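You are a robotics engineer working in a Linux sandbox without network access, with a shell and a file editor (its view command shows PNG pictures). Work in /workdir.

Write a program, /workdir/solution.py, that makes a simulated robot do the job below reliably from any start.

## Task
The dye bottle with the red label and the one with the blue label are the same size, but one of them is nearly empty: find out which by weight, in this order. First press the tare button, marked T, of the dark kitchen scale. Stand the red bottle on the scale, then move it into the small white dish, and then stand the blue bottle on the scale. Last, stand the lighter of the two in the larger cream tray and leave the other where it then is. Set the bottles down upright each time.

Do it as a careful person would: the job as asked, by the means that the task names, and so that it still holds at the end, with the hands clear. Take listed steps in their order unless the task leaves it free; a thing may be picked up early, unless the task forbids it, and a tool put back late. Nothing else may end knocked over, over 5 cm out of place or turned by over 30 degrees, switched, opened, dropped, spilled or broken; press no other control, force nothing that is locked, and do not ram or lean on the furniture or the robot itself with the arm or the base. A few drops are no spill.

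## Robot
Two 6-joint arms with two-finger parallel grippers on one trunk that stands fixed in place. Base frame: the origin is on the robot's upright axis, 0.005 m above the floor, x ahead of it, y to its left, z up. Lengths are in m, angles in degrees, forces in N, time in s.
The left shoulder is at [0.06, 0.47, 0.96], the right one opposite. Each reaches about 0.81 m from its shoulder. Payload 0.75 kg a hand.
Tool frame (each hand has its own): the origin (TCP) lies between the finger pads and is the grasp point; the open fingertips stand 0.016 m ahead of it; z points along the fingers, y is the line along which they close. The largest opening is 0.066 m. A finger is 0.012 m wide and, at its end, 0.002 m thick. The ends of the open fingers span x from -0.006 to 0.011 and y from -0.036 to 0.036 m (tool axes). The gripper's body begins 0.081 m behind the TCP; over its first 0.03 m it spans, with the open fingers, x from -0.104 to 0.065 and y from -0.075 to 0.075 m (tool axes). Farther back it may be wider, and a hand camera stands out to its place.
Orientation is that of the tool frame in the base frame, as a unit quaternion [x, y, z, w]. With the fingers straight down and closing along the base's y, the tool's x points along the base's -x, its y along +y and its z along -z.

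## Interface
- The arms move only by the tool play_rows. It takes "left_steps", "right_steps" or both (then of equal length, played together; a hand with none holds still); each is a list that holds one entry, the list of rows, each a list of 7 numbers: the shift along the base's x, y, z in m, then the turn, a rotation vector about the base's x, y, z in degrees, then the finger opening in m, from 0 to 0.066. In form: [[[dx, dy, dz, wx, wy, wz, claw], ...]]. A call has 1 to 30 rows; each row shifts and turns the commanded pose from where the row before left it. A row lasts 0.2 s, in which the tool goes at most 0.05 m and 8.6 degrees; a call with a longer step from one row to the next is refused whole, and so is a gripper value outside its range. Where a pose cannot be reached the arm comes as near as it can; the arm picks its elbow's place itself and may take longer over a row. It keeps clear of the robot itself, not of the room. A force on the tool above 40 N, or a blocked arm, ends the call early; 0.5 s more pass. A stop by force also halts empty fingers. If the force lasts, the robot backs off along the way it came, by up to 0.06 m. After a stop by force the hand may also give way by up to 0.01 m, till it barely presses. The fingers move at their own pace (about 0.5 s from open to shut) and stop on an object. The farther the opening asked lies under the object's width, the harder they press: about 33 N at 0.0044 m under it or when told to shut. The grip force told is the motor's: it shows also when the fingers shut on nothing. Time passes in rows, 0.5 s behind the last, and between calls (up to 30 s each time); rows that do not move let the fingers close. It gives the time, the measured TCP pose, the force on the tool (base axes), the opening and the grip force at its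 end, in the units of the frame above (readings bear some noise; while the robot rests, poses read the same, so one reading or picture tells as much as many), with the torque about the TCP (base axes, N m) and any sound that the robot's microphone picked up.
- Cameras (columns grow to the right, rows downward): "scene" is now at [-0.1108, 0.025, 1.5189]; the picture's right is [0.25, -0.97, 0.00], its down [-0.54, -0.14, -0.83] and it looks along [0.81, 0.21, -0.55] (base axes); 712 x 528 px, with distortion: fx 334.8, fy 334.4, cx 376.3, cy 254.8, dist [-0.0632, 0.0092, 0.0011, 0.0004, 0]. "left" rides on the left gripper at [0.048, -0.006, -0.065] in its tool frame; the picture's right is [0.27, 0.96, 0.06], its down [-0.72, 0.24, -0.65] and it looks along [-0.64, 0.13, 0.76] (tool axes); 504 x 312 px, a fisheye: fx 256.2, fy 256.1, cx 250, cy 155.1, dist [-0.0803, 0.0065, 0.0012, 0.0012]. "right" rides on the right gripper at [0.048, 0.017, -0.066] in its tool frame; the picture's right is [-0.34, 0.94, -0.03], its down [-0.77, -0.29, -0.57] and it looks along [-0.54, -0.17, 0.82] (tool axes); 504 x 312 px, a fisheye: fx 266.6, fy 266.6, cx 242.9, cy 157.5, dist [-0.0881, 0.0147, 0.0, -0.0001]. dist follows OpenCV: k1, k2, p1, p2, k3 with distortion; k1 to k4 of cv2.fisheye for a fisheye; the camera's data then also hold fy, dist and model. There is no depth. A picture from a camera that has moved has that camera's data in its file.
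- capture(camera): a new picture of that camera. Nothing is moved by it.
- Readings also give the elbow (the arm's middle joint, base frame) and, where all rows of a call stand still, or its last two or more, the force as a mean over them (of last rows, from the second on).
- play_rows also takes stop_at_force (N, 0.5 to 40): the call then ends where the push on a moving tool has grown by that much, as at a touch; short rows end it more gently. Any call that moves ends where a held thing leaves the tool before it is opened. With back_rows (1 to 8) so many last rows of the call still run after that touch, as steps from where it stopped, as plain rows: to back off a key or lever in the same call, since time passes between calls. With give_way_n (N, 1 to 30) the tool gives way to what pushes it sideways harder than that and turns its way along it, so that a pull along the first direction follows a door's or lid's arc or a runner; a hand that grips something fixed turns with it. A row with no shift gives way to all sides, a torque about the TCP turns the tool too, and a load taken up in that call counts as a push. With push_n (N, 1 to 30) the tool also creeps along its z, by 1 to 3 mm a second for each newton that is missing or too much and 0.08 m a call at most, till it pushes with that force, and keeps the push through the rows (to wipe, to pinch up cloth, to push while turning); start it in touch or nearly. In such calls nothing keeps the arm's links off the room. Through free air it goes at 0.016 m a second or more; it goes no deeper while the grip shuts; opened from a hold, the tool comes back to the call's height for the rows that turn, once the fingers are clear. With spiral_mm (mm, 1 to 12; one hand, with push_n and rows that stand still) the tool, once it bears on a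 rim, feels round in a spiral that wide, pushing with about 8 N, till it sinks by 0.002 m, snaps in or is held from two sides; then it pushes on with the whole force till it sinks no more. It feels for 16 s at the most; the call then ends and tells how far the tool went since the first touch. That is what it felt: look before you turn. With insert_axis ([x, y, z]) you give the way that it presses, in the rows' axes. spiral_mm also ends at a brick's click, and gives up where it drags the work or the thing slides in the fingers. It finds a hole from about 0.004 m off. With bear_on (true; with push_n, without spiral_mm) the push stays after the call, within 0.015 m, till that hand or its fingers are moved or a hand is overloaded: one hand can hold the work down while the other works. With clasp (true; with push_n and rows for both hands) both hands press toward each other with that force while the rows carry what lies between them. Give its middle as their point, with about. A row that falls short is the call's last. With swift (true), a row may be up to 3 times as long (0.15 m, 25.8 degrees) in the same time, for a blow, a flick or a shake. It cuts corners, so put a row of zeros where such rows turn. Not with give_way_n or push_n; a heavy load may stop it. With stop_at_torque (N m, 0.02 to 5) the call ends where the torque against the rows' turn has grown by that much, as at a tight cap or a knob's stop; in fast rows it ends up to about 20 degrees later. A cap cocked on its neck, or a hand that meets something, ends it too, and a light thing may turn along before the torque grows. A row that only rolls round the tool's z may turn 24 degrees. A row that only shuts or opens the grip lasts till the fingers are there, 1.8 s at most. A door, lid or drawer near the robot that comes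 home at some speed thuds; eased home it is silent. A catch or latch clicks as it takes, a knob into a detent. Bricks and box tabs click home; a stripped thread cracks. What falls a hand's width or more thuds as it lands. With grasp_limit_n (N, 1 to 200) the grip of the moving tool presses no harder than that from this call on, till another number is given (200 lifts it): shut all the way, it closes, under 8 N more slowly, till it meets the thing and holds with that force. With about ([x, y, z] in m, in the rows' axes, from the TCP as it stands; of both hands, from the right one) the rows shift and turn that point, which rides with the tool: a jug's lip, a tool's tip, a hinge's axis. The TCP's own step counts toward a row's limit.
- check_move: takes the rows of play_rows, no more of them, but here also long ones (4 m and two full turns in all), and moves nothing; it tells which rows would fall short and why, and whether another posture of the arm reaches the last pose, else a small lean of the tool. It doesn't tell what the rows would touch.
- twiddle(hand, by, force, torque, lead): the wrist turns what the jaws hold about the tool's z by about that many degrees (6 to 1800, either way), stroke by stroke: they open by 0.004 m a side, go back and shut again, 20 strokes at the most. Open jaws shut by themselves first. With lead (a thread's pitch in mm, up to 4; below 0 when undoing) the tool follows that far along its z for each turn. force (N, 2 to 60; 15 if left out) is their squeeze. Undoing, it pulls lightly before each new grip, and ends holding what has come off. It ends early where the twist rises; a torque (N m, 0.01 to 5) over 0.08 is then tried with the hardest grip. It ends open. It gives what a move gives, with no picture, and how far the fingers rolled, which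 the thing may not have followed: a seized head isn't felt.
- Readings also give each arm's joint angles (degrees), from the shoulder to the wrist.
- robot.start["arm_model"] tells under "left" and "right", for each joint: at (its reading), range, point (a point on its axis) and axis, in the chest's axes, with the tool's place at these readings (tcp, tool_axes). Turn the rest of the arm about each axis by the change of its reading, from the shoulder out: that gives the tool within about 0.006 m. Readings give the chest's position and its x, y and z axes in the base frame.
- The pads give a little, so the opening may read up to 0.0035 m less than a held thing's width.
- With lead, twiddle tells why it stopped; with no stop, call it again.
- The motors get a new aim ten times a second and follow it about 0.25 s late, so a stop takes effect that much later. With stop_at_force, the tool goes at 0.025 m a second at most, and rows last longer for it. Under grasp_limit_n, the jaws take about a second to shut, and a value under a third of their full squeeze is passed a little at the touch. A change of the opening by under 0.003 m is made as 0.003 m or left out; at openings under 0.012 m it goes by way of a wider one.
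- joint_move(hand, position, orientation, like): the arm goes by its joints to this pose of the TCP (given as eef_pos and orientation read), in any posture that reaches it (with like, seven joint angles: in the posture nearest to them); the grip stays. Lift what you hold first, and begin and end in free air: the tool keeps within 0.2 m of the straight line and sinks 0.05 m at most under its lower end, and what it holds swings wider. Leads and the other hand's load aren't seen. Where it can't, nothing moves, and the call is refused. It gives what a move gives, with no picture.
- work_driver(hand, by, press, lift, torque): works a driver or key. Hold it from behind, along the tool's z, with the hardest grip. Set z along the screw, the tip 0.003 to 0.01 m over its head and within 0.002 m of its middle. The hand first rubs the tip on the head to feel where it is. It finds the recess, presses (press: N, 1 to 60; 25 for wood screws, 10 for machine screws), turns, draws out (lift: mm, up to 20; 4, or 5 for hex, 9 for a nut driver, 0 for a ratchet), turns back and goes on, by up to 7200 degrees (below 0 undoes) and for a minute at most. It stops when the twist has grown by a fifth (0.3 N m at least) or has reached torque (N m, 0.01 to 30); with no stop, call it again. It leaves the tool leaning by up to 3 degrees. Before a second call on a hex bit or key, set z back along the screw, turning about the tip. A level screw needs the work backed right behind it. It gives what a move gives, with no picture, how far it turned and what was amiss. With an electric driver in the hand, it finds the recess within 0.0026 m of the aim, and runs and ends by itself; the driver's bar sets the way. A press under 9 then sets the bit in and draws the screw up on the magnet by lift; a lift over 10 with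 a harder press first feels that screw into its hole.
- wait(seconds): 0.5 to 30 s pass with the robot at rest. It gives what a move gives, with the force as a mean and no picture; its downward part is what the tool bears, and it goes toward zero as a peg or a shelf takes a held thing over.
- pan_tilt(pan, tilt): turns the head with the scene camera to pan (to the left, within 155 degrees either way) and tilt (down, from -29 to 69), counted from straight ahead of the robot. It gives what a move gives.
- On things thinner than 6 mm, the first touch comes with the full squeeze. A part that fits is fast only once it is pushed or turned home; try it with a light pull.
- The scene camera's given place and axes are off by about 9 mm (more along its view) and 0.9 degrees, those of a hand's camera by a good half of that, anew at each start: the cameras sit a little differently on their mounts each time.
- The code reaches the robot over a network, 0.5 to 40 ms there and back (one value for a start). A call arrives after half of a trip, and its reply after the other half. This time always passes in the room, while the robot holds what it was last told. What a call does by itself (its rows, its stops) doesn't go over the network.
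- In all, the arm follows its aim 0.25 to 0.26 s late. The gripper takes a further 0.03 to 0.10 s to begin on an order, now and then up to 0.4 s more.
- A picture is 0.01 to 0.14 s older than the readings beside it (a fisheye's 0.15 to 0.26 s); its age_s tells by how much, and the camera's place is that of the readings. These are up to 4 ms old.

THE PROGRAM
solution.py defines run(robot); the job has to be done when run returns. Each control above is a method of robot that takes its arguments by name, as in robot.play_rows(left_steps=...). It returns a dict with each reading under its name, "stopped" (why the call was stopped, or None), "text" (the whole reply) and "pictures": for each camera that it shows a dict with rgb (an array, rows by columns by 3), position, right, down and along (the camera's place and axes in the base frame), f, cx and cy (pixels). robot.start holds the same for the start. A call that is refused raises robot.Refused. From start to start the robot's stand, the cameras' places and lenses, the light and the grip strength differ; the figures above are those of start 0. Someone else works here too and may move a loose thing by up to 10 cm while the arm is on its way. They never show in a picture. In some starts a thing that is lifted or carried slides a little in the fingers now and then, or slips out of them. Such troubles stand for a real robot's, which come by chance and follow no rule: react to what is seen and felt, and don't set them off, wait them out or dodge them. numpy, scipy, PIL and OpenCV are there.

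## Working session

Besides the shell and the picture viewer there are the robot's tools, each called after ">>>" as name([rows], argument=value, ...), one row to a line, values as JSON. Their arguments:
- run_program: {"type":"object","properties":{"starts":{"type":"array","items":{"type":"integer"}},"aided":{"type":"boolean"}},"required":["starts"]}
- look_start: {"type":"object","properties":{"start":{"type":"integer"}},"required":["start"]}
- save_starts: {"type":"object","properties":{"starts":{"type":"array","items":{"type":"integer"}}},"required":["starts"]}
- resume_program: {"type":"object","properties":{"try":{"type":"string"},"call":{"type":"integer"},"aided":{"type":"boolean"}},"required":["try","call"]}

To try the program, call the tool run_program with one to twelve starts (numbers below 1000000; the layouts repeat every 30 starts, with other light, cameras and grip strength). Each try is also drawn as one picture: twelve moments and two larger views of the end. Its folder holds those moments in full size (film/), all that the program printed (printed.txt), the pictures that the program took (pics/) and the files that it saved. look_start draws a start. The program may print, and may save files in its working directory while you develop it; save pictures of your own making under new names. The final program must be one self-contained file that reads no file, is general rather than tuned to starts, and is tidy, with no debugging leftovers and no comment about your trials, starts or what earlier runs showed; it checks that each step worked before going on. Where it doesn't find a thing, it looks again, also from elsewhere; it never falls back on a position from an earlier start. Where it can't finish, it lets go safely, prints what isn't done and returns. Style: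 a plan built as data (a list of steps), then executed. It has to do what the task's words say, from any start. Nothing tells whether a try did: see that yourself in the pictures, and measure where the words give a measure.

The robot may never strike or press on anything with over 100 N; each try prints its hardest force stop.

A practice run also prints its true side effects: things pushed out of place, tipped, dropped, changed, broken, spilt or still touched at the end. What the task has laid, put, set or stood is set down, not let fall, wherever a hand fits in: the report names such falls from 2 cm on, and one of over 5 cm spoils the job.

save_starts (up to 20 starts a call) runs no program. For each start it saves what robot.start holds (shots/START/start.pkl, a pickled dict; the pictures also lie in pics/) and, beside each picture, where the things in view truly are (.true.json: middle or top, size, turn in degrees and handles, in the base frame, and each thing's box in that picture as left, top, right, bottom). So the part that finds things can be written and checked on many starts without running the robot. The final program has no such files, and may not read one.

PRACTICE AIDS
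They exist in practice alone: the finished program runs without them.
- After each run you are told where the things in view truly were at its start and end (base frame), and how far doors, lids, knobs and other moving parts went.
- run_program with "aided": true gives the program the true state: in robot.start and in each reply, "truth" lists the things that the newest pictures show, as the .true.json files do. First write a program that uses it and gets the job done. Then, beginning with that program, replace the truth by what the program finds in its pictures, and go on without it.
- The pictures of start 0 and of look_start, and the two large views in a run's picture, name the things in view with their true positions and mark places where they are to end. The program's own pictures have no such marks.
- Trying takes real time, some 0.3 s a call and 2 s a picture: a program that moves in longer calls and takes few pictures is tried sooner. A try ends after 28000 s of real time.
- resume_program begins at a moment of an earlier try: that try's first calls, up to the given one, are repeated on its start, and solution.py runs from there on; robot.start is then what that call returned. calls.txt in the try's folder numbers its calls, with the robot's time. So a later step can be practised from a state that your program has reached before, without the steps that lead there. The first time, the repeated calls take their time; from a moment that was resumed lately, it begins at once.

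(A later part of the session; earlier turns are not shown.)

View /workdir/dev/m.png

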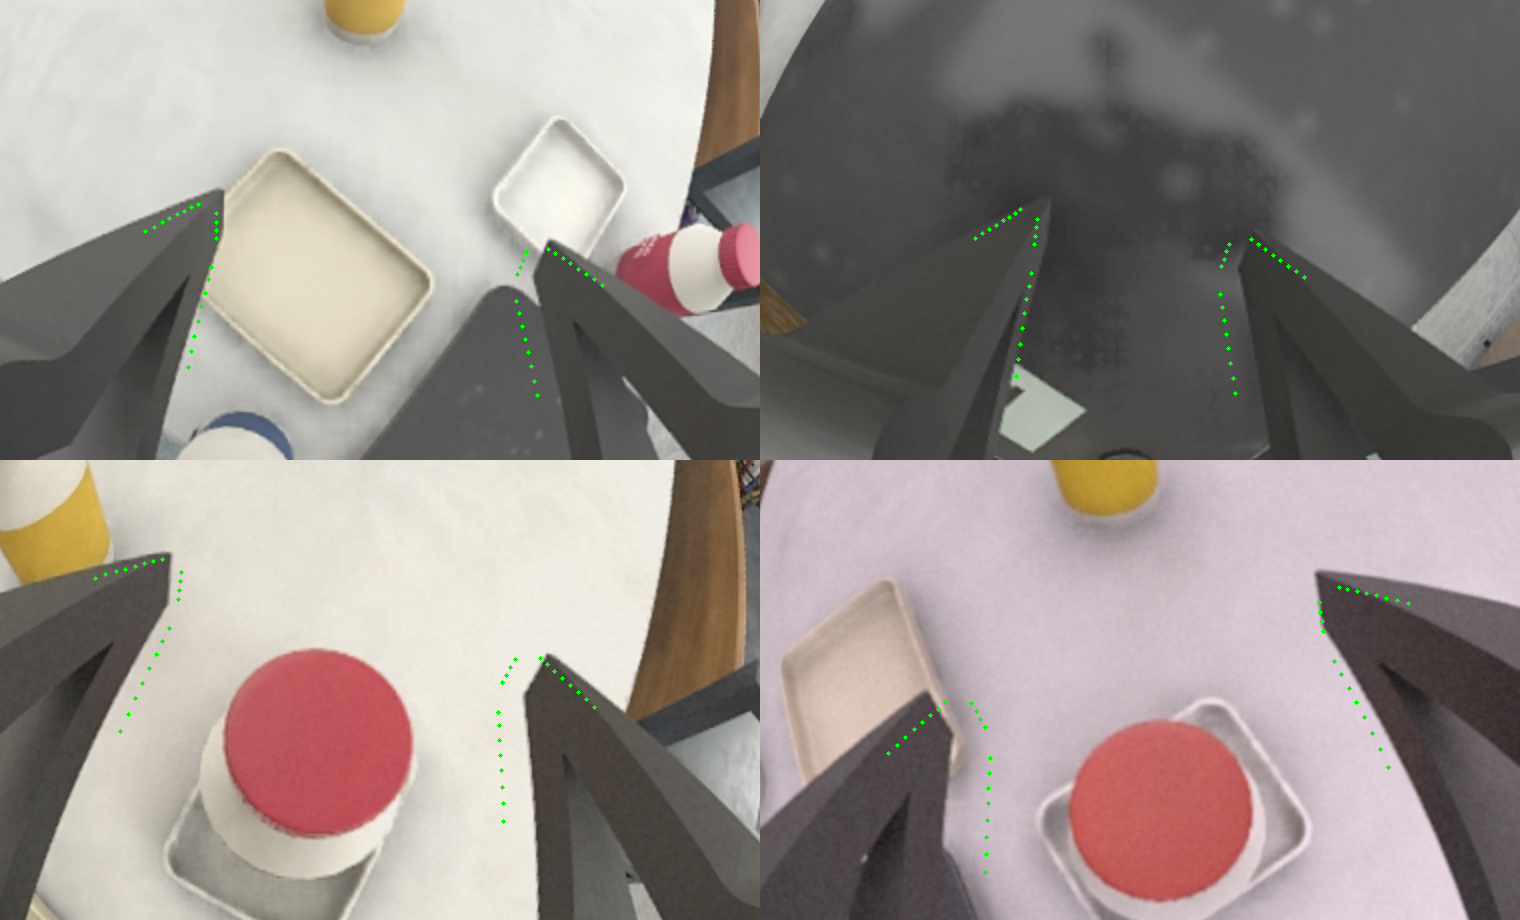

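```bash
cd /workdir && ls -la . src dev runs && cat src/a_head.py src/b_arm.py
```

```text
.:
total 44
drwxr-xr-x  8 agent agent 4096 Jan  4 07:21 .
drwxr-xr-x 22 root  root  4096 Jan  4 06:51 ..
drwxr-xr-x  2 agent agent 4096 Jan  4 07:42 dev
drwxr-xr-x  2 agent agent 4096 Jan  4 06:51 pics
drwxr-xr-x 17 agent agent 4096 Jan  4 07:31 runs
drwxr-xr-x 42 agent agent 4096 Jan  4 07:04 shots
-rw-r--r--  1 agent agent 9057 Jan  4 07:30 solution.py
drwxr-xr-x  2 agent agent 4096 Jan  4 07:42 src
drwxr-xr-x  3 agent agent 4096 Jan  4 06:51 start0

dev:
total 13364
drwxr-xr-x 2 agent agent    4096 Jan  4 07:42 .
drwxr-xr-x 8 agent agent    4096 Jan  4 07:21 ..
-rw-r--r-- 1 agent agent    1758 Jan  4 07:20 cal.py
-rw-r--r-- 1 agent agent    1485 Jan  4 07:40 calf.py
-rw-r--r-- 1 agent agent     452 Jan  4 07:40 data.py
-rw-r--r-- 1 agent agent    1178 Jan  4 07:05 e1.py
-rw-r--r-- 1 agent agent    2657 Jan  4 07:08 e2.py
-rw-r--r-- 1 agent agent    1869 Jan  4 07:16 e3.py
-rw-r--r-- 1 agent agent    4394 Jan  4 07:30 e4.py
-rw-r--r-- 1 agent agent     513 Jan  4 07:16 kin.py
-rw-r--r-- 1 agent agent    3041 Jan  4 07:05 lib.py
-rw-r--r-- 1 agent agent 1305385 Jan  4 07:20 m.png
-rw-r--r-- 1 agent agent 3522109 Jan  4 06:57 m0.png
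-rw-r--r-- 1 agent agent 3748454 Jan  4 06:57 m12.png
-rw-r--r-- 1 agent agent 1296099 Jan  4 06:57 m18.png
-rw-r--r-- 1 agent agent 3733493 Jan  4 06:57 m6.png
-rw-r--r-- 1 agent agent     613 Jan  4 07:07 mont.py
-rw-r--r-- 1 agent agent    4663 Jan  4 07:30 motion0.py
-rw-r--r-- 1 agent agent     541 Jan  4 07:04 summ.py
-rw-r--r-- 1 agent agent    2272 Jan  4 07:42 t1.py

runs:
total 68
drwxr-xr-x 17 agent agent 4096 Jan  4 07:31 .
drwxr-xr-x  8 agent agent 4096 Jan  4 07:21 ..
drwxr-xr-x  3 agent agent 4096 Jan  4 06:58 002_start18
drwxr-xr-x  4 agent agent 4096 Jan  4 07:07 004_start0
drwxr-xr-x  4 agent agent 4096 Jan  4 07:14 005_start0
drwxr-xr-x  4 agent agent 4096 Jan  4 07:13 005_start1
drwxr-xr-x  4 agent agent 4096 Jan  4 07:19 006_start2
drwxr-xr-x  4 agent agent 4096 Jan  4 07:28 007_start3
drwxr-xr-x  4 agent agent 4096 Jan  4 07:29 007_start4
drwxr-xr-x  4 agent agent 4096 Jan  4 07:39 008_start12
drwxr-xr-x  4 agent agent 4096 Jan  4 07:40 008_start26
drwxr-xr-x  4 agent agent 4096 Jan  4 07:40 008_start28
drwxr-xr-x  4 agent agent 4096 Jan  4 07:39 008_start29
drwxr-xr-x  4 agent agent 4096 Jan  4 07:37 008_start4
drwxr-xr-x  4 agent agent 4096 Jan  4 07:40 008_start5
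drwxr-xr-x  4 agent agent 4096 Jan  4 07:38 008_start7
drwxr-xr-x  4 agent agent 4096 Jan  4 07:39 008_start8

src:
total 52
drwxr-xr-x 2 agent agent  4096 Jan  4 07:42 .
drwxr-xr-x 8 agent agent  4096 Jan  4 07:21 ..
-rw-r--r-- 1 agent agent  2125 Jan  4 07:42 a_head.py
-rw-r--r-- 1 agent agent  5419 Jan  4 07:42 b_arm.py
-rw-r--r-- 1 agent agent 17138 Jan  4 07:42 c_vision.py
-rw-r--r-- 1 agent agent  9709 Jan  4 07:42 d_world.py
"""Weigh the red and the blue dye bottle on the kitchen scale and put the lighter one in the tray.

Shape models of the things are fitted to the edges in the pictures. One filter holds the things'
places, the table's height and the errors of cameras and wrists, so each picture refines them all.
The job itself is the list PLAN at the end of this file.
"""
import itertools

import cv2
import numpy as np
from numpy.linalg import norm
from scipy.spatial.transform import Rotation

UP = np.array([0.0, 0.0, 1.0])
LEVEL = np.array([1.0, 1.0, 0.0])
DEGREE = np.pi / 180
OPEN = 0.066

# A bottle, along its axis from the middle of its cap.
CAP_RADIUS, CAP_HALF = 0.0185, 0.008
BODY_RADIUS, SHOULDER, LABEL_TOP, LABEL_FOOT, FOOT = 0.028, -0.036, -0.052, -0.108, -0.121
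BOTTLES = ("red", "blue", "yellow")

# Flat things, from the middle of their footprint: half sizes and the height that a bottle stands on.
FLAT_HEIGHT = 0.018
HALF_SIZE = {"scale": (0.085, 0.11), "tray": (0.05, 0.065), "dish": (0.05, 0.04)}
FLOOR = {"scale": 0.018, "tray": 0.0035, "dish": 0.0035}
FLATS = tuple(HALF_SIZE)

# Parts of the scale; x runs along the display's text.
PAN = np.array([0.0, 0.018, FLAT_HEIGHT])
BUTTON = np.array([0.055, -0.086, 0.021])
DISPLAY = np.array([0.0, -0.086, 0.0185])
DISPLAY_HALF = (0.0315, 0.013)


class Failed(Exception):
    """A step could not be done."""


def unit(v):
    return v / np.maximum(norm(v, axis=-1, keepdims=True), 1e-12)


def turn(rotvec):
    return cv2.Rodrigues(np.asarray(rotvec, float))[0]


def turn_vector(rot):
    return Rotation.from_matrix(rot).as_rotvec()


def heading(v):
    return np.arctan2(v[1], v[0])


def tilt_to(axis):
    """The rotation vector that leans the upright onto this axis."""
    return unit(np.cross(UP, axis)) * np.arccos(np.clip(axis[2], -1, 1))


def ring(radius, height, count=36):
    angle = np.arange(count) * 2 * np.pi / count
    return np.stack([radius * np.cos(angle), radius * np.sin(angle), np.full(count, height)], 1)


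def carry(frame, points):
    """Points of a frame (origin, axes) in base coordinates."""
    return points @ frame[1].T + frame[0]


# ---------------------------------------------------------------------------------------- the arms

# The open gripper as balls in tool axes: x, y, z, radius.
FINGER_BALLS = np.array([(0, side * y, z, radius) for side in (1, -1) for y, z, radius in
                         ((0.037, 0.008, 0.008), (0.04, -0.008, 0.012), (0.046, -0.03, 0.018), (0.052, -0.058, 0.026))])
BODY_BALLS = np.array([(x, y, -0.096, 0.02) for x in (-0.018, 0.018) for y in (-0.058, -0.03, 0, 0.03, 0.058)]
                      + [(-0.082, y, z, 0.022) for y in (-0.008, 0.008) for z in (-0.1, -0.12)]
                      + [(-0.045, 0, -0.125, 0.022), (0, 0, -0.13, 0.036), (0, 0, -0.165, 0.036),
                         (0, 0, -0.2, 0.04), (0.052, 0, -0.074, 0.026)])


class Arm:
    """Kinematics and last readings of one arm.

    A posture is six angles: waist, upper arm from the upright, elbow bend, forearm roll, wrist bend
    and wrist roll. The hand works with its camera on top, where it overlooks the table.
    """

    LOW = np.array([-150, -80, 19, -130, 14, -166]) * DEGREE
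    HIGH = np.array([150, 75, 155, 130, 120, 166]) * DEGREE
    DEAD_BAND = np.array([0.25, 1.3, 0.95, 0.3, 0.3, 0.3]) * DEGREE

    def __init__(self, name, start):
        model = start["arm_model"][name]
        points = np.array(model["point"])
        self.name = name
        self.foot, self.shoulder = points[:2] + start["chest position"]
        self.inward = -np.sign(self.shoulder[1])
        self.upper, self.fore = norm(points[3] - points[1]), norm(points[5] - points[3])
        self.hand = norm(model["tcp"] - points[5])
        self.claw = OPEN
        self.read(start)
        self.resync()

    def read(self, reply):
        self.pos = np.array(reply[self.name + "_eef_pos"])
        self.rot = Rotation.from_quat(reply[self.name + "_orientation"]).as_matrix()
        self.width = reply[self.name + "_width"]
        self.force = np.array(reply[self.name + "_wrist_force"])
        self.q = self.joints(self.pos, self.rot)

    def resync(self):
        """Take the measured posture as the commanded one, as the robot does after a stop."""
        self.aim = self.q.copy()
        self.slack = self.DEAD_BAND / 2

    def joints(self, pos, rot):
        wrist = pos - self.hand * rot[:, 2] - self.shoulder
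        bend = np.arccos(np.clip((wrist @ wrist - self.upper**2 - self.fore**2) / (2 * self.upper * self.fore), -1, 1))
        lean = (np.arctan2(norm(wrist[:2]), wrist[2])
                - np.arctan2(self.fore * np.sin(bend), self.upper + self.fore * np.cos(bend)))
        m = (turn(UP * heading(wrist)) @ turn([0, lean + bend, 0])).T @ rot
        return np.array([heading(wrist), lean, bend, heading(m[:, 2]), np.arccos(np.clip(m[2, 2], -1, 1)),
                         np.arctan2(m[2, 1], -m[2, 0])])

    def chain(self, q):
        """Elbow, wrist and tool frame of a posture."""
        waist = turn(UP * q[0])
        fore = waist @ turn([0, q[1] + q[2], 0])
        rot = fore @ turn(UP * q[3]) @ turn([0, q[4], 0]) @ turn(UP * q[5])
        elbow = self.shoulder + waist @ [np.sin(q[1]), 0, np.cos(q[1])] * self.upper
        wrist = elbow + fore[:, 2] * self.fore
        return elbow, wrist, (wrist + rot[:, 2] * self.hand, rot)

    def pose(self, q):
        return self.chain(q)[2]

    def allows(self, q):
        return bool(np.all((q >= self.LOW) & (q <= self.HIGH)))

    def posture(self, pos, pitch, swing):
        """Fingers level with each other, pitched down and swung inward from the way out of the shoulder."""
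        yaw = heading(pos - self.shoulder) + self.inward * swing * DEGREE
        return self.joints(pos, turn(UP * yaw) @ turn([0, (90 + pitch) * DEGREE, 0]) @ turn(UP * np.pi))

    def parked(self):
        return self.posture(self.shoulder + [0.24, -self.inward * 0.15, 0.27], 55, 15)

    def balls(self, q):
        """Middles and radii of balls that hold the arm, the fingers first."""
        elbow, wrist, tool = self.chain(q)
        gripper = np.concatenate([FINGER_BALLS, BODY_BALLS])
        links = np.concatenate([np.linspace(wrist, elbow, 9), np.linspace(elbow, self.shoulder, 9)])
        return (np.concatenate([carry(tool, gripper[:, :3]), links]),
                np.r_[gripper[:, 3], np.full(len(links), 0.045)])

    def rows(self, path, step):
        """Rows from the measured posture through these; each joint's dead band is crossed as it reverses."""
        rows, here = [], self.q
        for goal in path:
            way = goal - here
            taken = np.where(way > 0.0012, self.slack, 0) - np.where(way < -0.0012, self.DEAD_BAND - self.slack, 0)
            self.slack = self.slack - taken
            count = int(np.ceil(max(norm(self.pose(goal)[0] - self.pose(here)[0]) / step,
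                                    abs(way).max() / (4 * step), 1)))
            aims = [self.aim + taken + way * k / count for k in range(1, count + 1)]
            while aims:
                (pos, rot), (next_pos, next_rot) = self.pose(self.aim), self.pose(aims[0])
                shift, spin = next_pos - pos, turn_vector(next_rot @ rot.T) / DEGREE
                if norm(shift) > 0.045 or norm(spin) > 8.4:
                    aims.insert(0, (self.aim + aims[0]) / 2)
                else:
                    rows.append([*shift.tolist(), *spin.tolist(), self.claw])
                    self.aim = aims.pop(0)
            here = goal
        return rows
```

```bash
cd /workdir && cat src/c_vision.py src/d_world.py
```

```text
# ------------------------------------------------------------------------------------ shape models
# An edge sample is a row of 10: point, tangent, outward direction, and the half width of a bright
# line (0 for a step that is brighter or more colourful on its inner side).

def samples(points, tangent, outward, line=0.0):
    shape = np.shape(points)
    return np.column_stack([points, np.broadcast_to(tangent, shape), np.broadcast_to(outward, shape),
                            np.full(shape[0], line)])


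def stroke(start, end, outward, count, line=0.0):
    start, end = np.array(start, float), np.array(end, float)
    along = (np.arange(count)[:, None] + 0.5) / count
    return samples(start + along * (end - start), unit(end - start), outward, line)


def rectangle(middle, half, corner, count, sign=1, line=0.0):
    sides = []
    for k, way in itertools.product((0, 1), (1, -1)):
        out, span = np.eye(3)[k] * way, np.eye(3)[1 - k] * (half[1 - k] - corner)
        at = middle + out * half[k]
        sides.append(stroke(at - span, at + span, out * sign, count, line))
    return np.concatenate(sides)


def rim_edges(name):
    return rectangle(UP * 0.0175, np.subtract(HALF_SIZE[name], 0.0015), 0.012, 14, line=0.003)


FLAT_EDGES = {
    "scale": np.concatenate([
        rectangle(UP * FLAT_HEIGHT, HALF_SIZE["scale"], 0.022, 12, sign=-1),
        rectangle(DISPLAY, DISPLAY_HALF, 0.003, 8),
        stroke(BUTTON + [0, -0.004, 0], BUTTON + [0, 0.001, 0], [1, 0, 0], 3, line=0.0025),
        stroke(BUTTON + [-0.003, 0.0035, 0], BUTTON + [0.003, 0.0035, 0], [0, 1, 0], 3, line=0.0025)]),
    "tray": rim_edges("tray"),
    "dish": rim_edges("dish"),
}


def finger_edges(width):
    """The outline of the two fingertips as their own camera sees it, in tool axes."""
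    edges = []
    for side in (1, -1):
        def at(x, y, z):
            return [x, side * (width / 2 + y), z]
        edges += [stroke(at(-0.004, 0.0022, 0.016), at(0.004, 0.0022, 0.016), [0, 0, -1], 4),
                  stroke(at(-0.0062, 0.0022, 0.013), at(-0.0106, 0.0022, -0.014), [1, 0, 0], 8),
                  stroke(at(0.0064, 0.0018, 0.014), at(0.0105, 0.0085, -0.004), [0, -side, 0], 8)]
    return np.concatenate(edges)


def finger_corners(width, side):
    corners = [(x * half, side * (width / 2 + y), z) for x in (1, -1) for half, y, z in
               ((0.006, 0.002, 0.016), (0.021, 0.002, -0.06), (0.018, 0.034, -0.04), (0.02, 0.05, -0.06))]
    return np.array(corners)


CAP_HULL = np.concatenate([ring(CAP_RADIUS, CAP_HALF), ring(CAP_RADIUS, -CAP_HALF)])
NECK_HULL = np.concatenate([ring(0.016, -CAP_HALF), ring(BODY_RADIUS, SHOULDER), ring(BODY_RADIUS, LABEL_TOP)])
LABEL_HULL = np.concatenate([ring(BODY_RADIUS, LABEL_TOP), ring(BODY_RADIUS, LABEL_FOOT)])
BASE_HULL = np.concatenate([ring(BODY_RADIUS, LABEL_FOOT), ring(BODY_RADIUS, FOOT)])


def bottle_parts(eye):
    """A bottle's convex parts, each with whether it is coloured, the farthest from the eye first."""
    parts = [(BASE_HULL, False), (LABEL_HULL, True), (NECK_HULL, False), (CAP_HULL, True)]
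    return sorted(parts, key=lambda part: -abs(np.clip(eye[2], part[0][-1, 2], part[0][0, 2]) - eye[2]))


def bottle_edges(eye):
    """The borders of a bottle's cap and label for an eye in the bottle's axes, hidden ones included."""
    edges = []
    for radius, top, foot in ((CAP_RADIUS, CAP_HALF, -CAP_HALF), (BODY_RADIUS, LABEL_TOP, LABEL_FOOT)):
        radial = ring(1, 0, 48)
        facing = np.sum(unit(eye - radial * radius - UP * top) * radial, 1)
        for height, way in ((top, 1), (foot, -1)):
            points, tangent = radial * radius + UP * height, np.cross(UP, radial)
            beyond = np.sign((eye[2] - height) * way)
            if height == CAP_HALF:
                shown, outward = facing * beyond < 0, radial
            else:
                shown, outward = facing > (0 if radius == CAP_RADIUS else 0.12), -beyond * radial
            edges.append(samples(points, tangent, outward)[shown])
        if norm(eye[:2]) > 2 * radius:
            for side in (1, -1):
                out = turn(UP * (heading(eye) + side * np.arccos(radius / norm(eye[:2]))))[:, 0]
                edges.append(stroke(out * radius + UP * (top - 0.003), out * radius + UP * (foot + 0.003),
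                                    out, 3 if radius == CAP_RADIUS else 10))
    return np.concatenate(edges)


# ---------------------------------------------------------------------------------------- pictures

def sample(image, pixels):
    flat = np.ascontiguousarray(pixels, np.float32).reshape(len(pixels), -1, 2)
    return cv2.remap(image, flat, None, cv2.INTER_LINEAR).reshape(pixels.shape[:-1])


class View:
    """One picture with its lens. A hand's camera is carried by the tool, the scene camera by itself."""

    def __init__(self, camera, picture, arm=None):
        self.camera, self.arm = camera, arm
        self.focal = np.array([picture["f"], picture.get("fy", picture["f"])])
        self.centre = np.array([picture["cx"], picture["cy"]])
        self.dist = np.r_[picture.get("dist", ()), np.zeros(5)]
        self.fisheye = picture.get("model") == "fisheye"
        self.pos = np.array(picture["position"], float)
        self.rot = Rotation.from_matrix(np.transpose([picture[k] for k in ("right", "down", "along")])).as_matrix()
        self.carrier = (arm.pos, arm.rot) if arm else (self.pos, self.rot)
        self.mount = (self.pos - self.carrier[0]) @ self.carrier[1], self.carrier[1].T @ self.rot
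        self.tool = self.carrier

        red, green, blue = cv2.split(cv2.GaussianBlur(np.asarray(picture["rgb"], np.float32), (0, 0), 0.6))
        self.grey = (red + 2 * green + blue) / 4
        self.tint = {"red": red - green, "blue": blue - red, "yellow": red - blue}
        self.coloured = {
            "red": (red > 1.45 * green + 12) & (red > 1.2 * blue + 8) & (green < blue + 0.16 * red),
            "blue": (blue > 1.25 * red + 12) & (blue > 1.1 * green + 4),
            "yellow": (green > 1.45 * blue + 12) & (red > 0.9 * green) & (green > 0.55 * red)}
        rows, columns = np.indices(self.grey.shape)
        reach = 0.475 * self.grey.shape[1] if self.fisheye else np.inf
        self.lit = (np.hypot(columns - self.centre[0], rows - self.centre[1]) < reach).astype(np.uint8)
        self.lit[:3], self.lit[-3:], self.lit[:, :3], self.lit[:, -3:] = 0, 0, 0, 0
        self.clear = self.lit

    def correct(self, mount_error, carrier_error):
        self.tool = self.carrier[0] + carrier_error[:3], self.carrier[1] @ turn(carrier_error[3:])
        self.pos = carry(self.tool, self.mount[0] + self.mount[1] @ mount_error[:3])
        self.rot = self.tool[1] @ self.mount[1] @ turn(mount_error[3:])

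    def project(self, points):
        x, y, z = np.moveaxis((points - self.pos) @ self.rot, -1, 0)
        d = self.dist
        if self.fisheye:
            r = np.hypot(x, y) + 1e-12
            t = np.minimum(np.arctan2(r, z), 1.8)
            gain = t * (1 + t**2 * (d[0] + t**2 * (d[1] + t**2 * (d[2] + t**2 * d[3])))) / r
            u, v = x * gain, y * gain
        else:
            z = np.maximum(z, 0.45 * np.hypot(x, y) + 1e-9)
            x, y = x / z, y / z
            r2 = x * x + y * y
            gain = 1 + r2 * (d[0] + r2 * (d[1] + r2 * d[4]))
            u = x * gain + 2 * d[2] * x * y + d[3] * (r2 + 2 * x * x)
            v = y * gain + 2 * d[3] * x * y + d[2] * (r2 + 2 * y * y)
        return np.stack([u, v], -1) * self.focal + self.centre

    def point_at(self, pixel, height):
        """Where the ray through a pixel meets the level plane at this height; None if it doesn't."""
        seen = ((np.asarray(pixel, float) - self.centre) / self.focal).reshape(1, 1, 2)
        plain = (cv2.fisheye.undistortPoints(seen, np.eye(3), self.dist[:4]) if self.fisheye
                 else cv2.undistortPoints(seen, np.eye(3), self.dist[:5]))
        ray = self.rot @ np.r_[plain.ravel(), 1]
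        if ray[2] > -0.05 or height > self.pos[2]:
            return None
        return self.pos + ray * (height - self.pos[2]) / ray[2]

    def paint(self, image, points, value, border=0):
        hull = cv2.convexHull(np.round(self.project(points)).astype(np.int32))
        cv2.fillConvexPoly(image, hull, value)
        if border:
            cv2.polylines(image, [hull], True, value, 2 * border)

    def draw_bottle(self, frame):
        """An image with 1 where the bottle is white and 2 where it is coloured."""
        image = np.zeros_like(self.lit)
        for hull, coloured in bottle_parts((self.pos - frame[0]) @ frame[1]):
            self.paint(image, carry(frame, hull), 2 if coloured else 1)
        return image

    def normals(self, frame, edges):
        """Each sample's pixel, its outward normal in the picture and the pixels per metre that way."""
        at, ahead, beside = (self.project(carry(frame, edges[:, :3] + 1e-3 * shift))
                             for shift in (0, edges[:, 3:6], edges[:, 6:9]))
        normal = unit(ahead - at)[:, ::-1] * [1, -1]
        across = np.sum((beside - at) * normal, 1)
        return at, normal * np.where(across < 0, -1, 1)[:, None], abs(across) * 1e3

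    def trace(self, image, frame, edges, window, contrast):
        """Look across each sample for the real edge. Gives its pixel, its normal and whether it is there."""
        at, normal, zoom = self.normals(frame, edges)
        steps = np.arange(-window, window + 0.1, 0.5)
        tangent = (normal[:, ::-1] * [1, -1])[:, None]

        def profile(shift):
            pixels = at[:, None] + normal[:, None] * (steps + shift[:, None])[..., None]
            return sum(sample(image, pixels + k * tangent) for k in (-1, 0, 1)) / 3

        line = edges[:, 9] > 0
        reach = np.where(line, np.maximum(1.7, edges[:, 9] * zoom), 1.2)
        inner, outer = profile(-reach), profile(reach)
        crest = (profile(-reach / 4) + profile(reach / 4)) / 2
        answer = np.where(line[:, None], 3 * crest - inner - outer - np.maximum(inner, outer), inner - outer)
        best = np.argmax(answer * np.exp(-0.5 * (steps / window)**2), 1)
        index = np.clip(best, 1, len(steps) - 2)
        before, peak, after = (answer[np.arange(len(at)), index + k] for k in (-1, 0, 1))
        shift = steps[index] + 0.5 * np.clip(0.5 * (before - after) / np.minimum(before - 2 * peak + after, -1e-6), -1, 1)
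        return at + normal * shift[:, None], normal, (best == index) & (peak > contrast)


def search_flat(view, name, table, middle, radius, expected=None):
    """The pose of a flat thing that best suits the edges of the picture as laid out on the table."""
    cell = 0.002 if radius < 0.4 else 0.0035
    count = int((radius + norm(HALF_SIZE[name])) / cell)
    axis = np.arange(-count, count + 1) * cell
    grid = np.stack(np.broadcast_arrays(axis[None, :], axis[:, None], 0.0), -1)
    pixels = view.project(grid + [middle[0], middle[1], table + FLAT_HEIGHT])
    plan = np.dstack([np.log(cv2.GaussianBlur(sample(view.grey, pixels), (0, 0), 0.6) + 20),
                      cv2.erode(sample(view.clear, pixels), np.ones((5, 5), np.uint8))])
    edges = FLAT_EDGES[name]
    span = int(radius / cell) - 1
    inside = grid[count - span:count + span + 1, count - span:count + span + 1]
    distance = norm(inside, axis=-1)
    folds = 1 if name == "scale" else 2
    best = -np.inf, None
    for yaw in np.arange(0, 360 // folds, 4) * DEGREE:
        grey, known = cv2.split(cv2.warpAffine(
            plan, cv2.getRotationMatrix2D((count, count), yaw / DEGREE, 1), plan.shape[:2]))
        answers = {}
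        score = np.zeros(distance.shape, np.float32)
        for edge in edges:
            dx, dy, line = int(edge[6]), int(edge[7]), edge[9] > 0
            if (dx, dy, line) not in answers:
                inner, outer = (np.roll(grey, (k * dy, k * dx), (0, 1)) for k in (2, -2))
                strength = ((3 * grey - inner - outer - np.maximum(inner, outer)) / 0.1 if line
                            else (inner - outer) / 0.25)
                answers[dx, dy, line] = cv2.blur(np.clip(strength, -0.2, 1) * known, (3, 3))
            x, y = np.round(edge[:2] / cell).astype(int) + count
            score += answers[dx, dy, line][y - span:y + span + 1, x - span:x + span + 1]
        score = score / len(edges) - (distance > radius)
        if expected is not None:
            turned = np.sin((yaw - expected) * folds / 2) * 2 / folds
            score += 0.06 * np.exp(-0.5 * ((distance / 0.015)**2 + (turned / 0.15)**2))
        peak = np.unravel_index(np.argmax(score), score.shape)
        if score[peak] > best[0]:
            best = score[peak], np.r_[(turn(UP * yaw) @ inside[peak])[:2] + middle[:2], 0, 0, 0, yaw]
    pose = best[1]
    if expected is not None:
        period = 2 * np.pi / folds
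        pose[5] += period * np.round((expected - pose[5]) / period)
    return pose


def bottle_match(view, name, frame):
    """How well a bottle at this pose covers its colour in the picture, from 0 to 1."""
    drawn = view.draw_bottle(frame)
    x, y, w, h = cv2.boundingRect(drawn)
    if not w:
        return 0.0
    pad = 2 + min(w, h) // 6
    box = np.s_[max(y - pad, 0):y + h + pad, max(x - pad, 0):x + w + pad]
    drawn, clear = drawn[box], view.clear[box] > 0
    near = cv2.dilate(drawn, np.ones((2 * pad + 1,) * 2, np.uint8)) > 0
    model, seen = (drawn == 2) & clear, view.coloured[name][box] & near & clear
    return np.sum(model & seen) / max(np.sum(model | seen), 0.4 * np.sum(drawn == 2), 150)


def climb(score, pose, steps):
    """Improve a pose by ever smaller steps along those of its entries that have one."""
    best = score(pose)
    for size in (1, 1, 0.5, 0.5, 0.25, 0.12):
        for k, way in itertools.product(np.flatnonzero(steps), (1, -1)):
            trial = pose + np.eye(6)[k] * steps[k] * size * way
            value = score(trial)
            if value > best:
                best, pose = value, trial
    return best, pose


# ------------------------------------------------------------------------------------- the filter

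class Belief:
    """Mean and covariance of named blocks of six numbers: a shift and a rotation vector."""

    def __init__(self, names, mean=None, cov=None):
        self.index = {name: slice(6 * k, 6 * k + 6) for k, name in enumerate(names)}
        self.mean = np.zeros(6 * len(names)) if mean is None else mean
        self.cov = np.zeros((6 * len(names),) * 2) if cov is None else cov

    def __getitem__(self, name):
        return self.mean[self.index[name]]

    def copy(self):
        return Belief(self.index, self.mean.copy(), self.cov.copy())

    def reset(self, name, mean, spread):
        block = self.index[name]
        self.mean[block], self.cov[block, :], self.cov[:, block] = mean, 0, 0
        self.loosen(name, spread)

    def loosen(self, name, spread):
        self.cov[self.index[name], self.index[name]] += np.diag(np.square(spread))

    @property
    def table(self):
        return self["table"][2]

    def frame_of(self, pose):
        return pose[:3] + UP * self.table, turn(pose[3:])

    def frame(self, name):
        return self.frame_of(self[name])

    def tool_error(self, hand):
        return self[hand, "wrist"] + self[hand, "posture"]

    def correct(self, view):
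        view.correct(self[view.camera, "mount"], self.tool_error(view.camera) if view.arm else np.zeros(6))

    def fitted(self, view, name, points, pixels, normals, tolerance):
        """The belief after seeing these points of a thing on these edges, its cost and the misses."""
        blocks = [(view.camera, "mount")]
        if name != "fingers":
            blocks += [name, "table"] + [(view.camera, part) for part in ("wrist", "posture") if view.arm]
        active = np.r_[tuple(self.index[block] for block in blocks)]
        active = active[np.diag(self.cov)[active] > 0]
        prior = self.cov[np.ix_(active, active)]
        stiffness = np.linalg.inv(prior)
        after = self.copy()

        def misses(change):
            after.mean[active] = self.mean[active] + change
            after.correct(view)
            frame = view.tool if name == "fingers" else after.frame(name)
            return np.sum((view.project(carry(frame, points)) - pixels) * normals, 1)

        noise = 1.8 if view.arm else 1.2
        change = np.zeros(len(active))
        for soft in (30, 4, 1.5, 1):
            miss = misses(change)
            slope = np.transpose([misses(change + nudge) - miss for nudge in np.eye(len(active)) * 1e-6]) * 1e6
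            weighted = slope.T / (1 + (miss / (tolerance * soft))**2) / noise**2
            posterior = np.linalg.inv(stiffness + weighted @ slope)
            change = posterior @ weighted @ (slope @ change - miss)
        miss = misses(change)
        gain = self.cov[:, active] @ stiffness
        after.mean = self.mean + gain @ change
        after.cov = self.cov - gain @ (prior - posterior) @ gain.T
        after.cov = (after.cov + after.cov.T) / 2
        cost = change @ stiffness @ change + np.sum(np.log1p((miss / tolerance)**2)) * (tolerance / noise)**2
        return after, cost, miss


class World:
    """What is known of the things and of the robot's own errors."""

    STANDING = np.array([0.03, 0.03, 0.0007, 0.005, 0.005, 0])
    LOOSE = np.array([0.03, 0.03, 0.015, 0.2, 0.2, 0])
    FLAT = np.array([0.03, 0.03, 0, 0, 0, 0.2])
    POSTURE = np.array([0.0012, 0.0012, 0.0012, 0.015, 0.015, 0.015])

    def __init__(self, arms):
        self.arms = arms
        errors = [(arm.name, part) for arm in arms for part in ("mount", "wrist", "posture")]
        self.belief = Belief(["table", ("scene", "mount"), *errors, *FLATS, *BOTTLES])
        self.belief.reset("table", np.r_[UP * arms[0].foot[2], 0, 0, 0], [0, 0, 0.03, 0, 0, 0])
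        self.belief.reset(("scene", "mount"), 0, [0.007, 0.007, 0.012, 0.012, 0.012, 0.012])
        for arm in arms:
            self.belief.reset((arm.name, "mount"), 0, [0.004, 0.004, 0.007, 0.007, 0.007, 0.007])
            self.belief.reset((arm.name, "wrist"), 0, [0.0015, 0.0015, 0.0015, 0.04, 0.04, 0.04])
        self.found = set()
        self.fallen = set()
        self.held = {}

    def frame(self, name):
        return self.belief.frame(name)

    def place(self, name):
        return self.frame(name)[0]

    def tool(self, arm):
        """Where the tool truly is."""
        error = self.belief.tool_error(arm.name)
        return arm.pos + error[:3], arm.rot @ turn(error[3:])

    def under(self, point):
        """The flat thing below a point, or None for the bare table."""
        for name in FLATS:
            origin, axes = self.frame(name)
            if name in self.found and np.all(abs((point - origin) @ axes)[:2] < HALF_SIZE[name]):
                return name
        return None

    def observe(self, view, wanted):
        """Take a picture in. Gives the things that it shows; the wanted ones are sought far and wide."""
        if view.arm:
            self.belief.reset((view.camera, "posture"), 0, self.POSTURE)
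            if view.arm.width > OPEN - 0.003:
                self.see_fingers(view)
        seen = set()
        order = [*self.held, "scale", *(name for name in BOTTLES if name not in self.held), "tray", "dish"]
        for name in order:
            self.belief.correct(view)
            self.mask(view, name)
            see = self.see_flat if name in FLATS else self.see_bottle
            if (name in wanted or name in self.found) and see(view, name, name in wanted):
                seen.add(name)
                self.found.add(name)
        self.belief.correct(view)
        return seen

    def mask(self, view, name):
        """Mark the part of the picture in which neither the robot nor a bottle hides this thing."""
        view.clear = view.lit.copy()
        for arm in self.arms:
            if arm is view.arm:
                for side in (1, -1):
                    view.paint(view.clear, carry(view.tool, finger_corners(arm.width, side)), 0, border=5)
                continue
            for middle, radius in zip(*arm.balls(arm.q)):
                sight = unit(middle - view.pos)
                if sight @ view.rot[:, 2] > 0.4:
                    view.paint(view.clear, carry((middle, turn(tilt_to(sight))), ring(radius, 0, 12)), 0, border=1)
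        for other in self.found.intersection(BOTTLES) - {name}:
            if name in FLATS or norm(self.place(other) - view.pos) < norm(self.place(name) - view.pos):
                size = 9 if view.arm else 3
                view.clear[cv2.dilate(view.draw_bottle(self.frame(other)), np.ones((size, size), np.uint8)) > 0] = 0
        if name == "dish" and "tray" in self.found:
            view.paint(view.clear, carry(self.frame("tray"), FLAT_EDGES["tray"][:, :3]), 0, border=2)

    def outline(self, view, name, belief):
        """A thing's frame, its edge samples that should show, the image they show in and how strongly."""
        belief.correct(view)
        if name == "fingers":
            return view.tool, finger_edges(view.arm.width), view.grey, 20
        frame = belief.frame(name)
        edges = FLAT_EDGES[name] if name in FLATS else bottle_edges((view.pos - frame[0]) @ frame[1])
        at, normal, _ = view.normals(frame, edges)
        shown = sample(view.clear, at) > 0
        if name in FLATS:
            return frame, edges[shown], view.grey, 10 if name == "scale" else 5
        drawn = (view.draw_bottle(frame) == 2).astype(np.uint8)
        shown &= (sample(drawn, at - 2 * normal) > 0) & (sample(drawn, at + 2.5 * normal) == 0)
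        return frame, edges[shown], view.tint[name], 8

    def snap(self, view, name, prior, windows):
        """Draw a thing's model onto the edges near it. Gives belief, cost, edge data and the counts
        of the samples that fit and that should show."""
        belief = prior
        for window in windows:
            frame, edges, image, contrast = self.outline(view, name, belief)
            if len(edges) < 10:
                return prior, np.inf, None, 0, 1
            pixels, normals, there = view.trace(image, frame, edges, window, contrast)
            data = edges[there, :3], pixels[there], normals[there]
            belief, cost, miss = prior.fitted(view, name, *data, max(window / 4, 0.8))
        return belief, cost, data, np.sum(abs(miss) < 1.2), len(edges)

    def see_fingers(self, view):
        doubt = np.sqrt(np.diag(self.belief.cov)[self.belief.index[view.camera, "mount"]][:3].max())
        belief, cost, _, fitting, _ = self.snap(view, "fingers", self.belief, (24, 12, 6, 3) if doubt > 0.002 else (4, 3))
        if fitting >= 26 and cost < 30:
            self.belief = belief

    def accept(self, view, name, pose, spread, share, wanted, still=True):
        """Fit a thing from a rough pose, and keep its old place as evidence unless it has moved."""
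        fresh = self.belief.copy()
        fresh.reset(name, pose, spread)
        fresh, cost, data, fitting, shown = self.snap(view, name, fresh, (8, 4, 3) if view.arm else (3, 2, 2))
        self.note = name, fitting, shown, cost, None  #DEV
        if fitting < max(share * shown, 12):
            return False
        if still and name in self.found:
            old = self.belief.copy()
            old.loosen(name, spread * 0.01)
            old, old_cost, _ = old.fitted(view, name, *data, 0.8)
            self.note = name, fitting, shown, cost, old_cost  #DEV
            if old_cost < cost + 20:
                self.belief = old
                return True
        if not wanted or fitting < 24:
            return False
        self.belief = fresh
        return True

    def see_flat(self, view, name, wanted):
        table = self.belief.table
        if name in self.found:
            if not wanted and len(self.outline(view, name, self.belief)[1]) < 0.4 * len(FLAT_EDGES[name]):
                return False
            searches = [(self.place(name), radius, self.belief[name][5]) for radius in (0.03, 0.16)[:1 + wanted]]
        elif name == "scale":
            searches = [(self.arms[0].shoulder * [1, 0, 0] + [0.4, 0, 0], 0.75, None)]
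        else:
            searches = [(self.place("scale"), 0.38, None)] if "scale" in self.found else []
        for search in searches:
            self.belief.correct(view)
            pose = search_flat(view, name, table, *search)
            if self.accept(view, name, pose, self.FLAT, 0.5 if name == "scale" else 0.7, wanted):
                return True
        return False

    def see_bottle(self, view, name, wanted):
        table = self.belief.table

        def standing(pose):
            return np.r_[pose[:2], FLOOR.get(self.under(pose[:3]), 0) - FOOT, 0, 0, 0]

        def match(pose):
            return bottle_match(view, name, self.belief.frame_of(pose))

        if name in self.held:
            score, pose = climb(match, self.belief[name].copy(), [0.004, 0.004, 0.004, 0.04, 0.04, 0])
            return score > 0.55 and self.accept(view, name, pose, self.LOOSE, 0.5, True, still=False)
        guesses = [self.belief[name].copy()] if name in self.found else []
        spots = []
        _, _, stats, middles = cv2.connectedComponentsWithStats((view.coloured[name] & (view.clear > 0)).astype(np.uint8))
        for k in 1 + np.argsort(-stats[1:, cv2.CC_STAT_AREA])[:12]:
            for height in (0.045, 0.13):
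                spot = view.point_at(middles[k], table + height)
                if stats[k, cv2.CC_STAT_AREA] > 40 and spot is not None and norm(spot[:2]) < 1.3:
                    spots.append(spot[:2] + unit((spot - view.pos)[:2]) * 0.015 * (height < 0.1))
        guesses += [np.r_[spot, 0, 0, 0, 0] for spot in spots]
        if not guesses:
            return False
        start = max(map(standing, guesses), key=match)
        score, pose = climb(match, start, [0.008, 0.008, 0.004, 0, 0, 0])
        self.score = score  #DEV
        fallen = False
        if wanted and spots and score < 0.7:
            lying = [np.r_[spot + 0.075 * axis[:2], 0.033, tilt_to(axis)] for spot in spots[:8] for axis in ring(1, 0, 12)]
            lying_score, lying_pose = max(
                (climb(match, guess, [0.008, 0.008, 0.004, 0.12, 0.12, 0])
                 for guess in sorted(lying + guesses[:1], key=match)[-3:]), key=lambda result: result[0])
            fallen = lying_score > score + 0.08 and norm(lying_pose[3:]) > 0.5
            if fallen:
                score, pose = lying_score, lying_pose
        if score < 0.55:
            return False
        pose, spread = (pose, self.LOOSE) if fallen else (standing(pose), self.STANDING)
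        if not self.accept(view, name, pose, spread, 0.55, wanted, still=fallen == (name in self.fallen)):
            return False
        self.fallen = self.fallen | {name} if fallen else self.fallen - {name}
        return True
```

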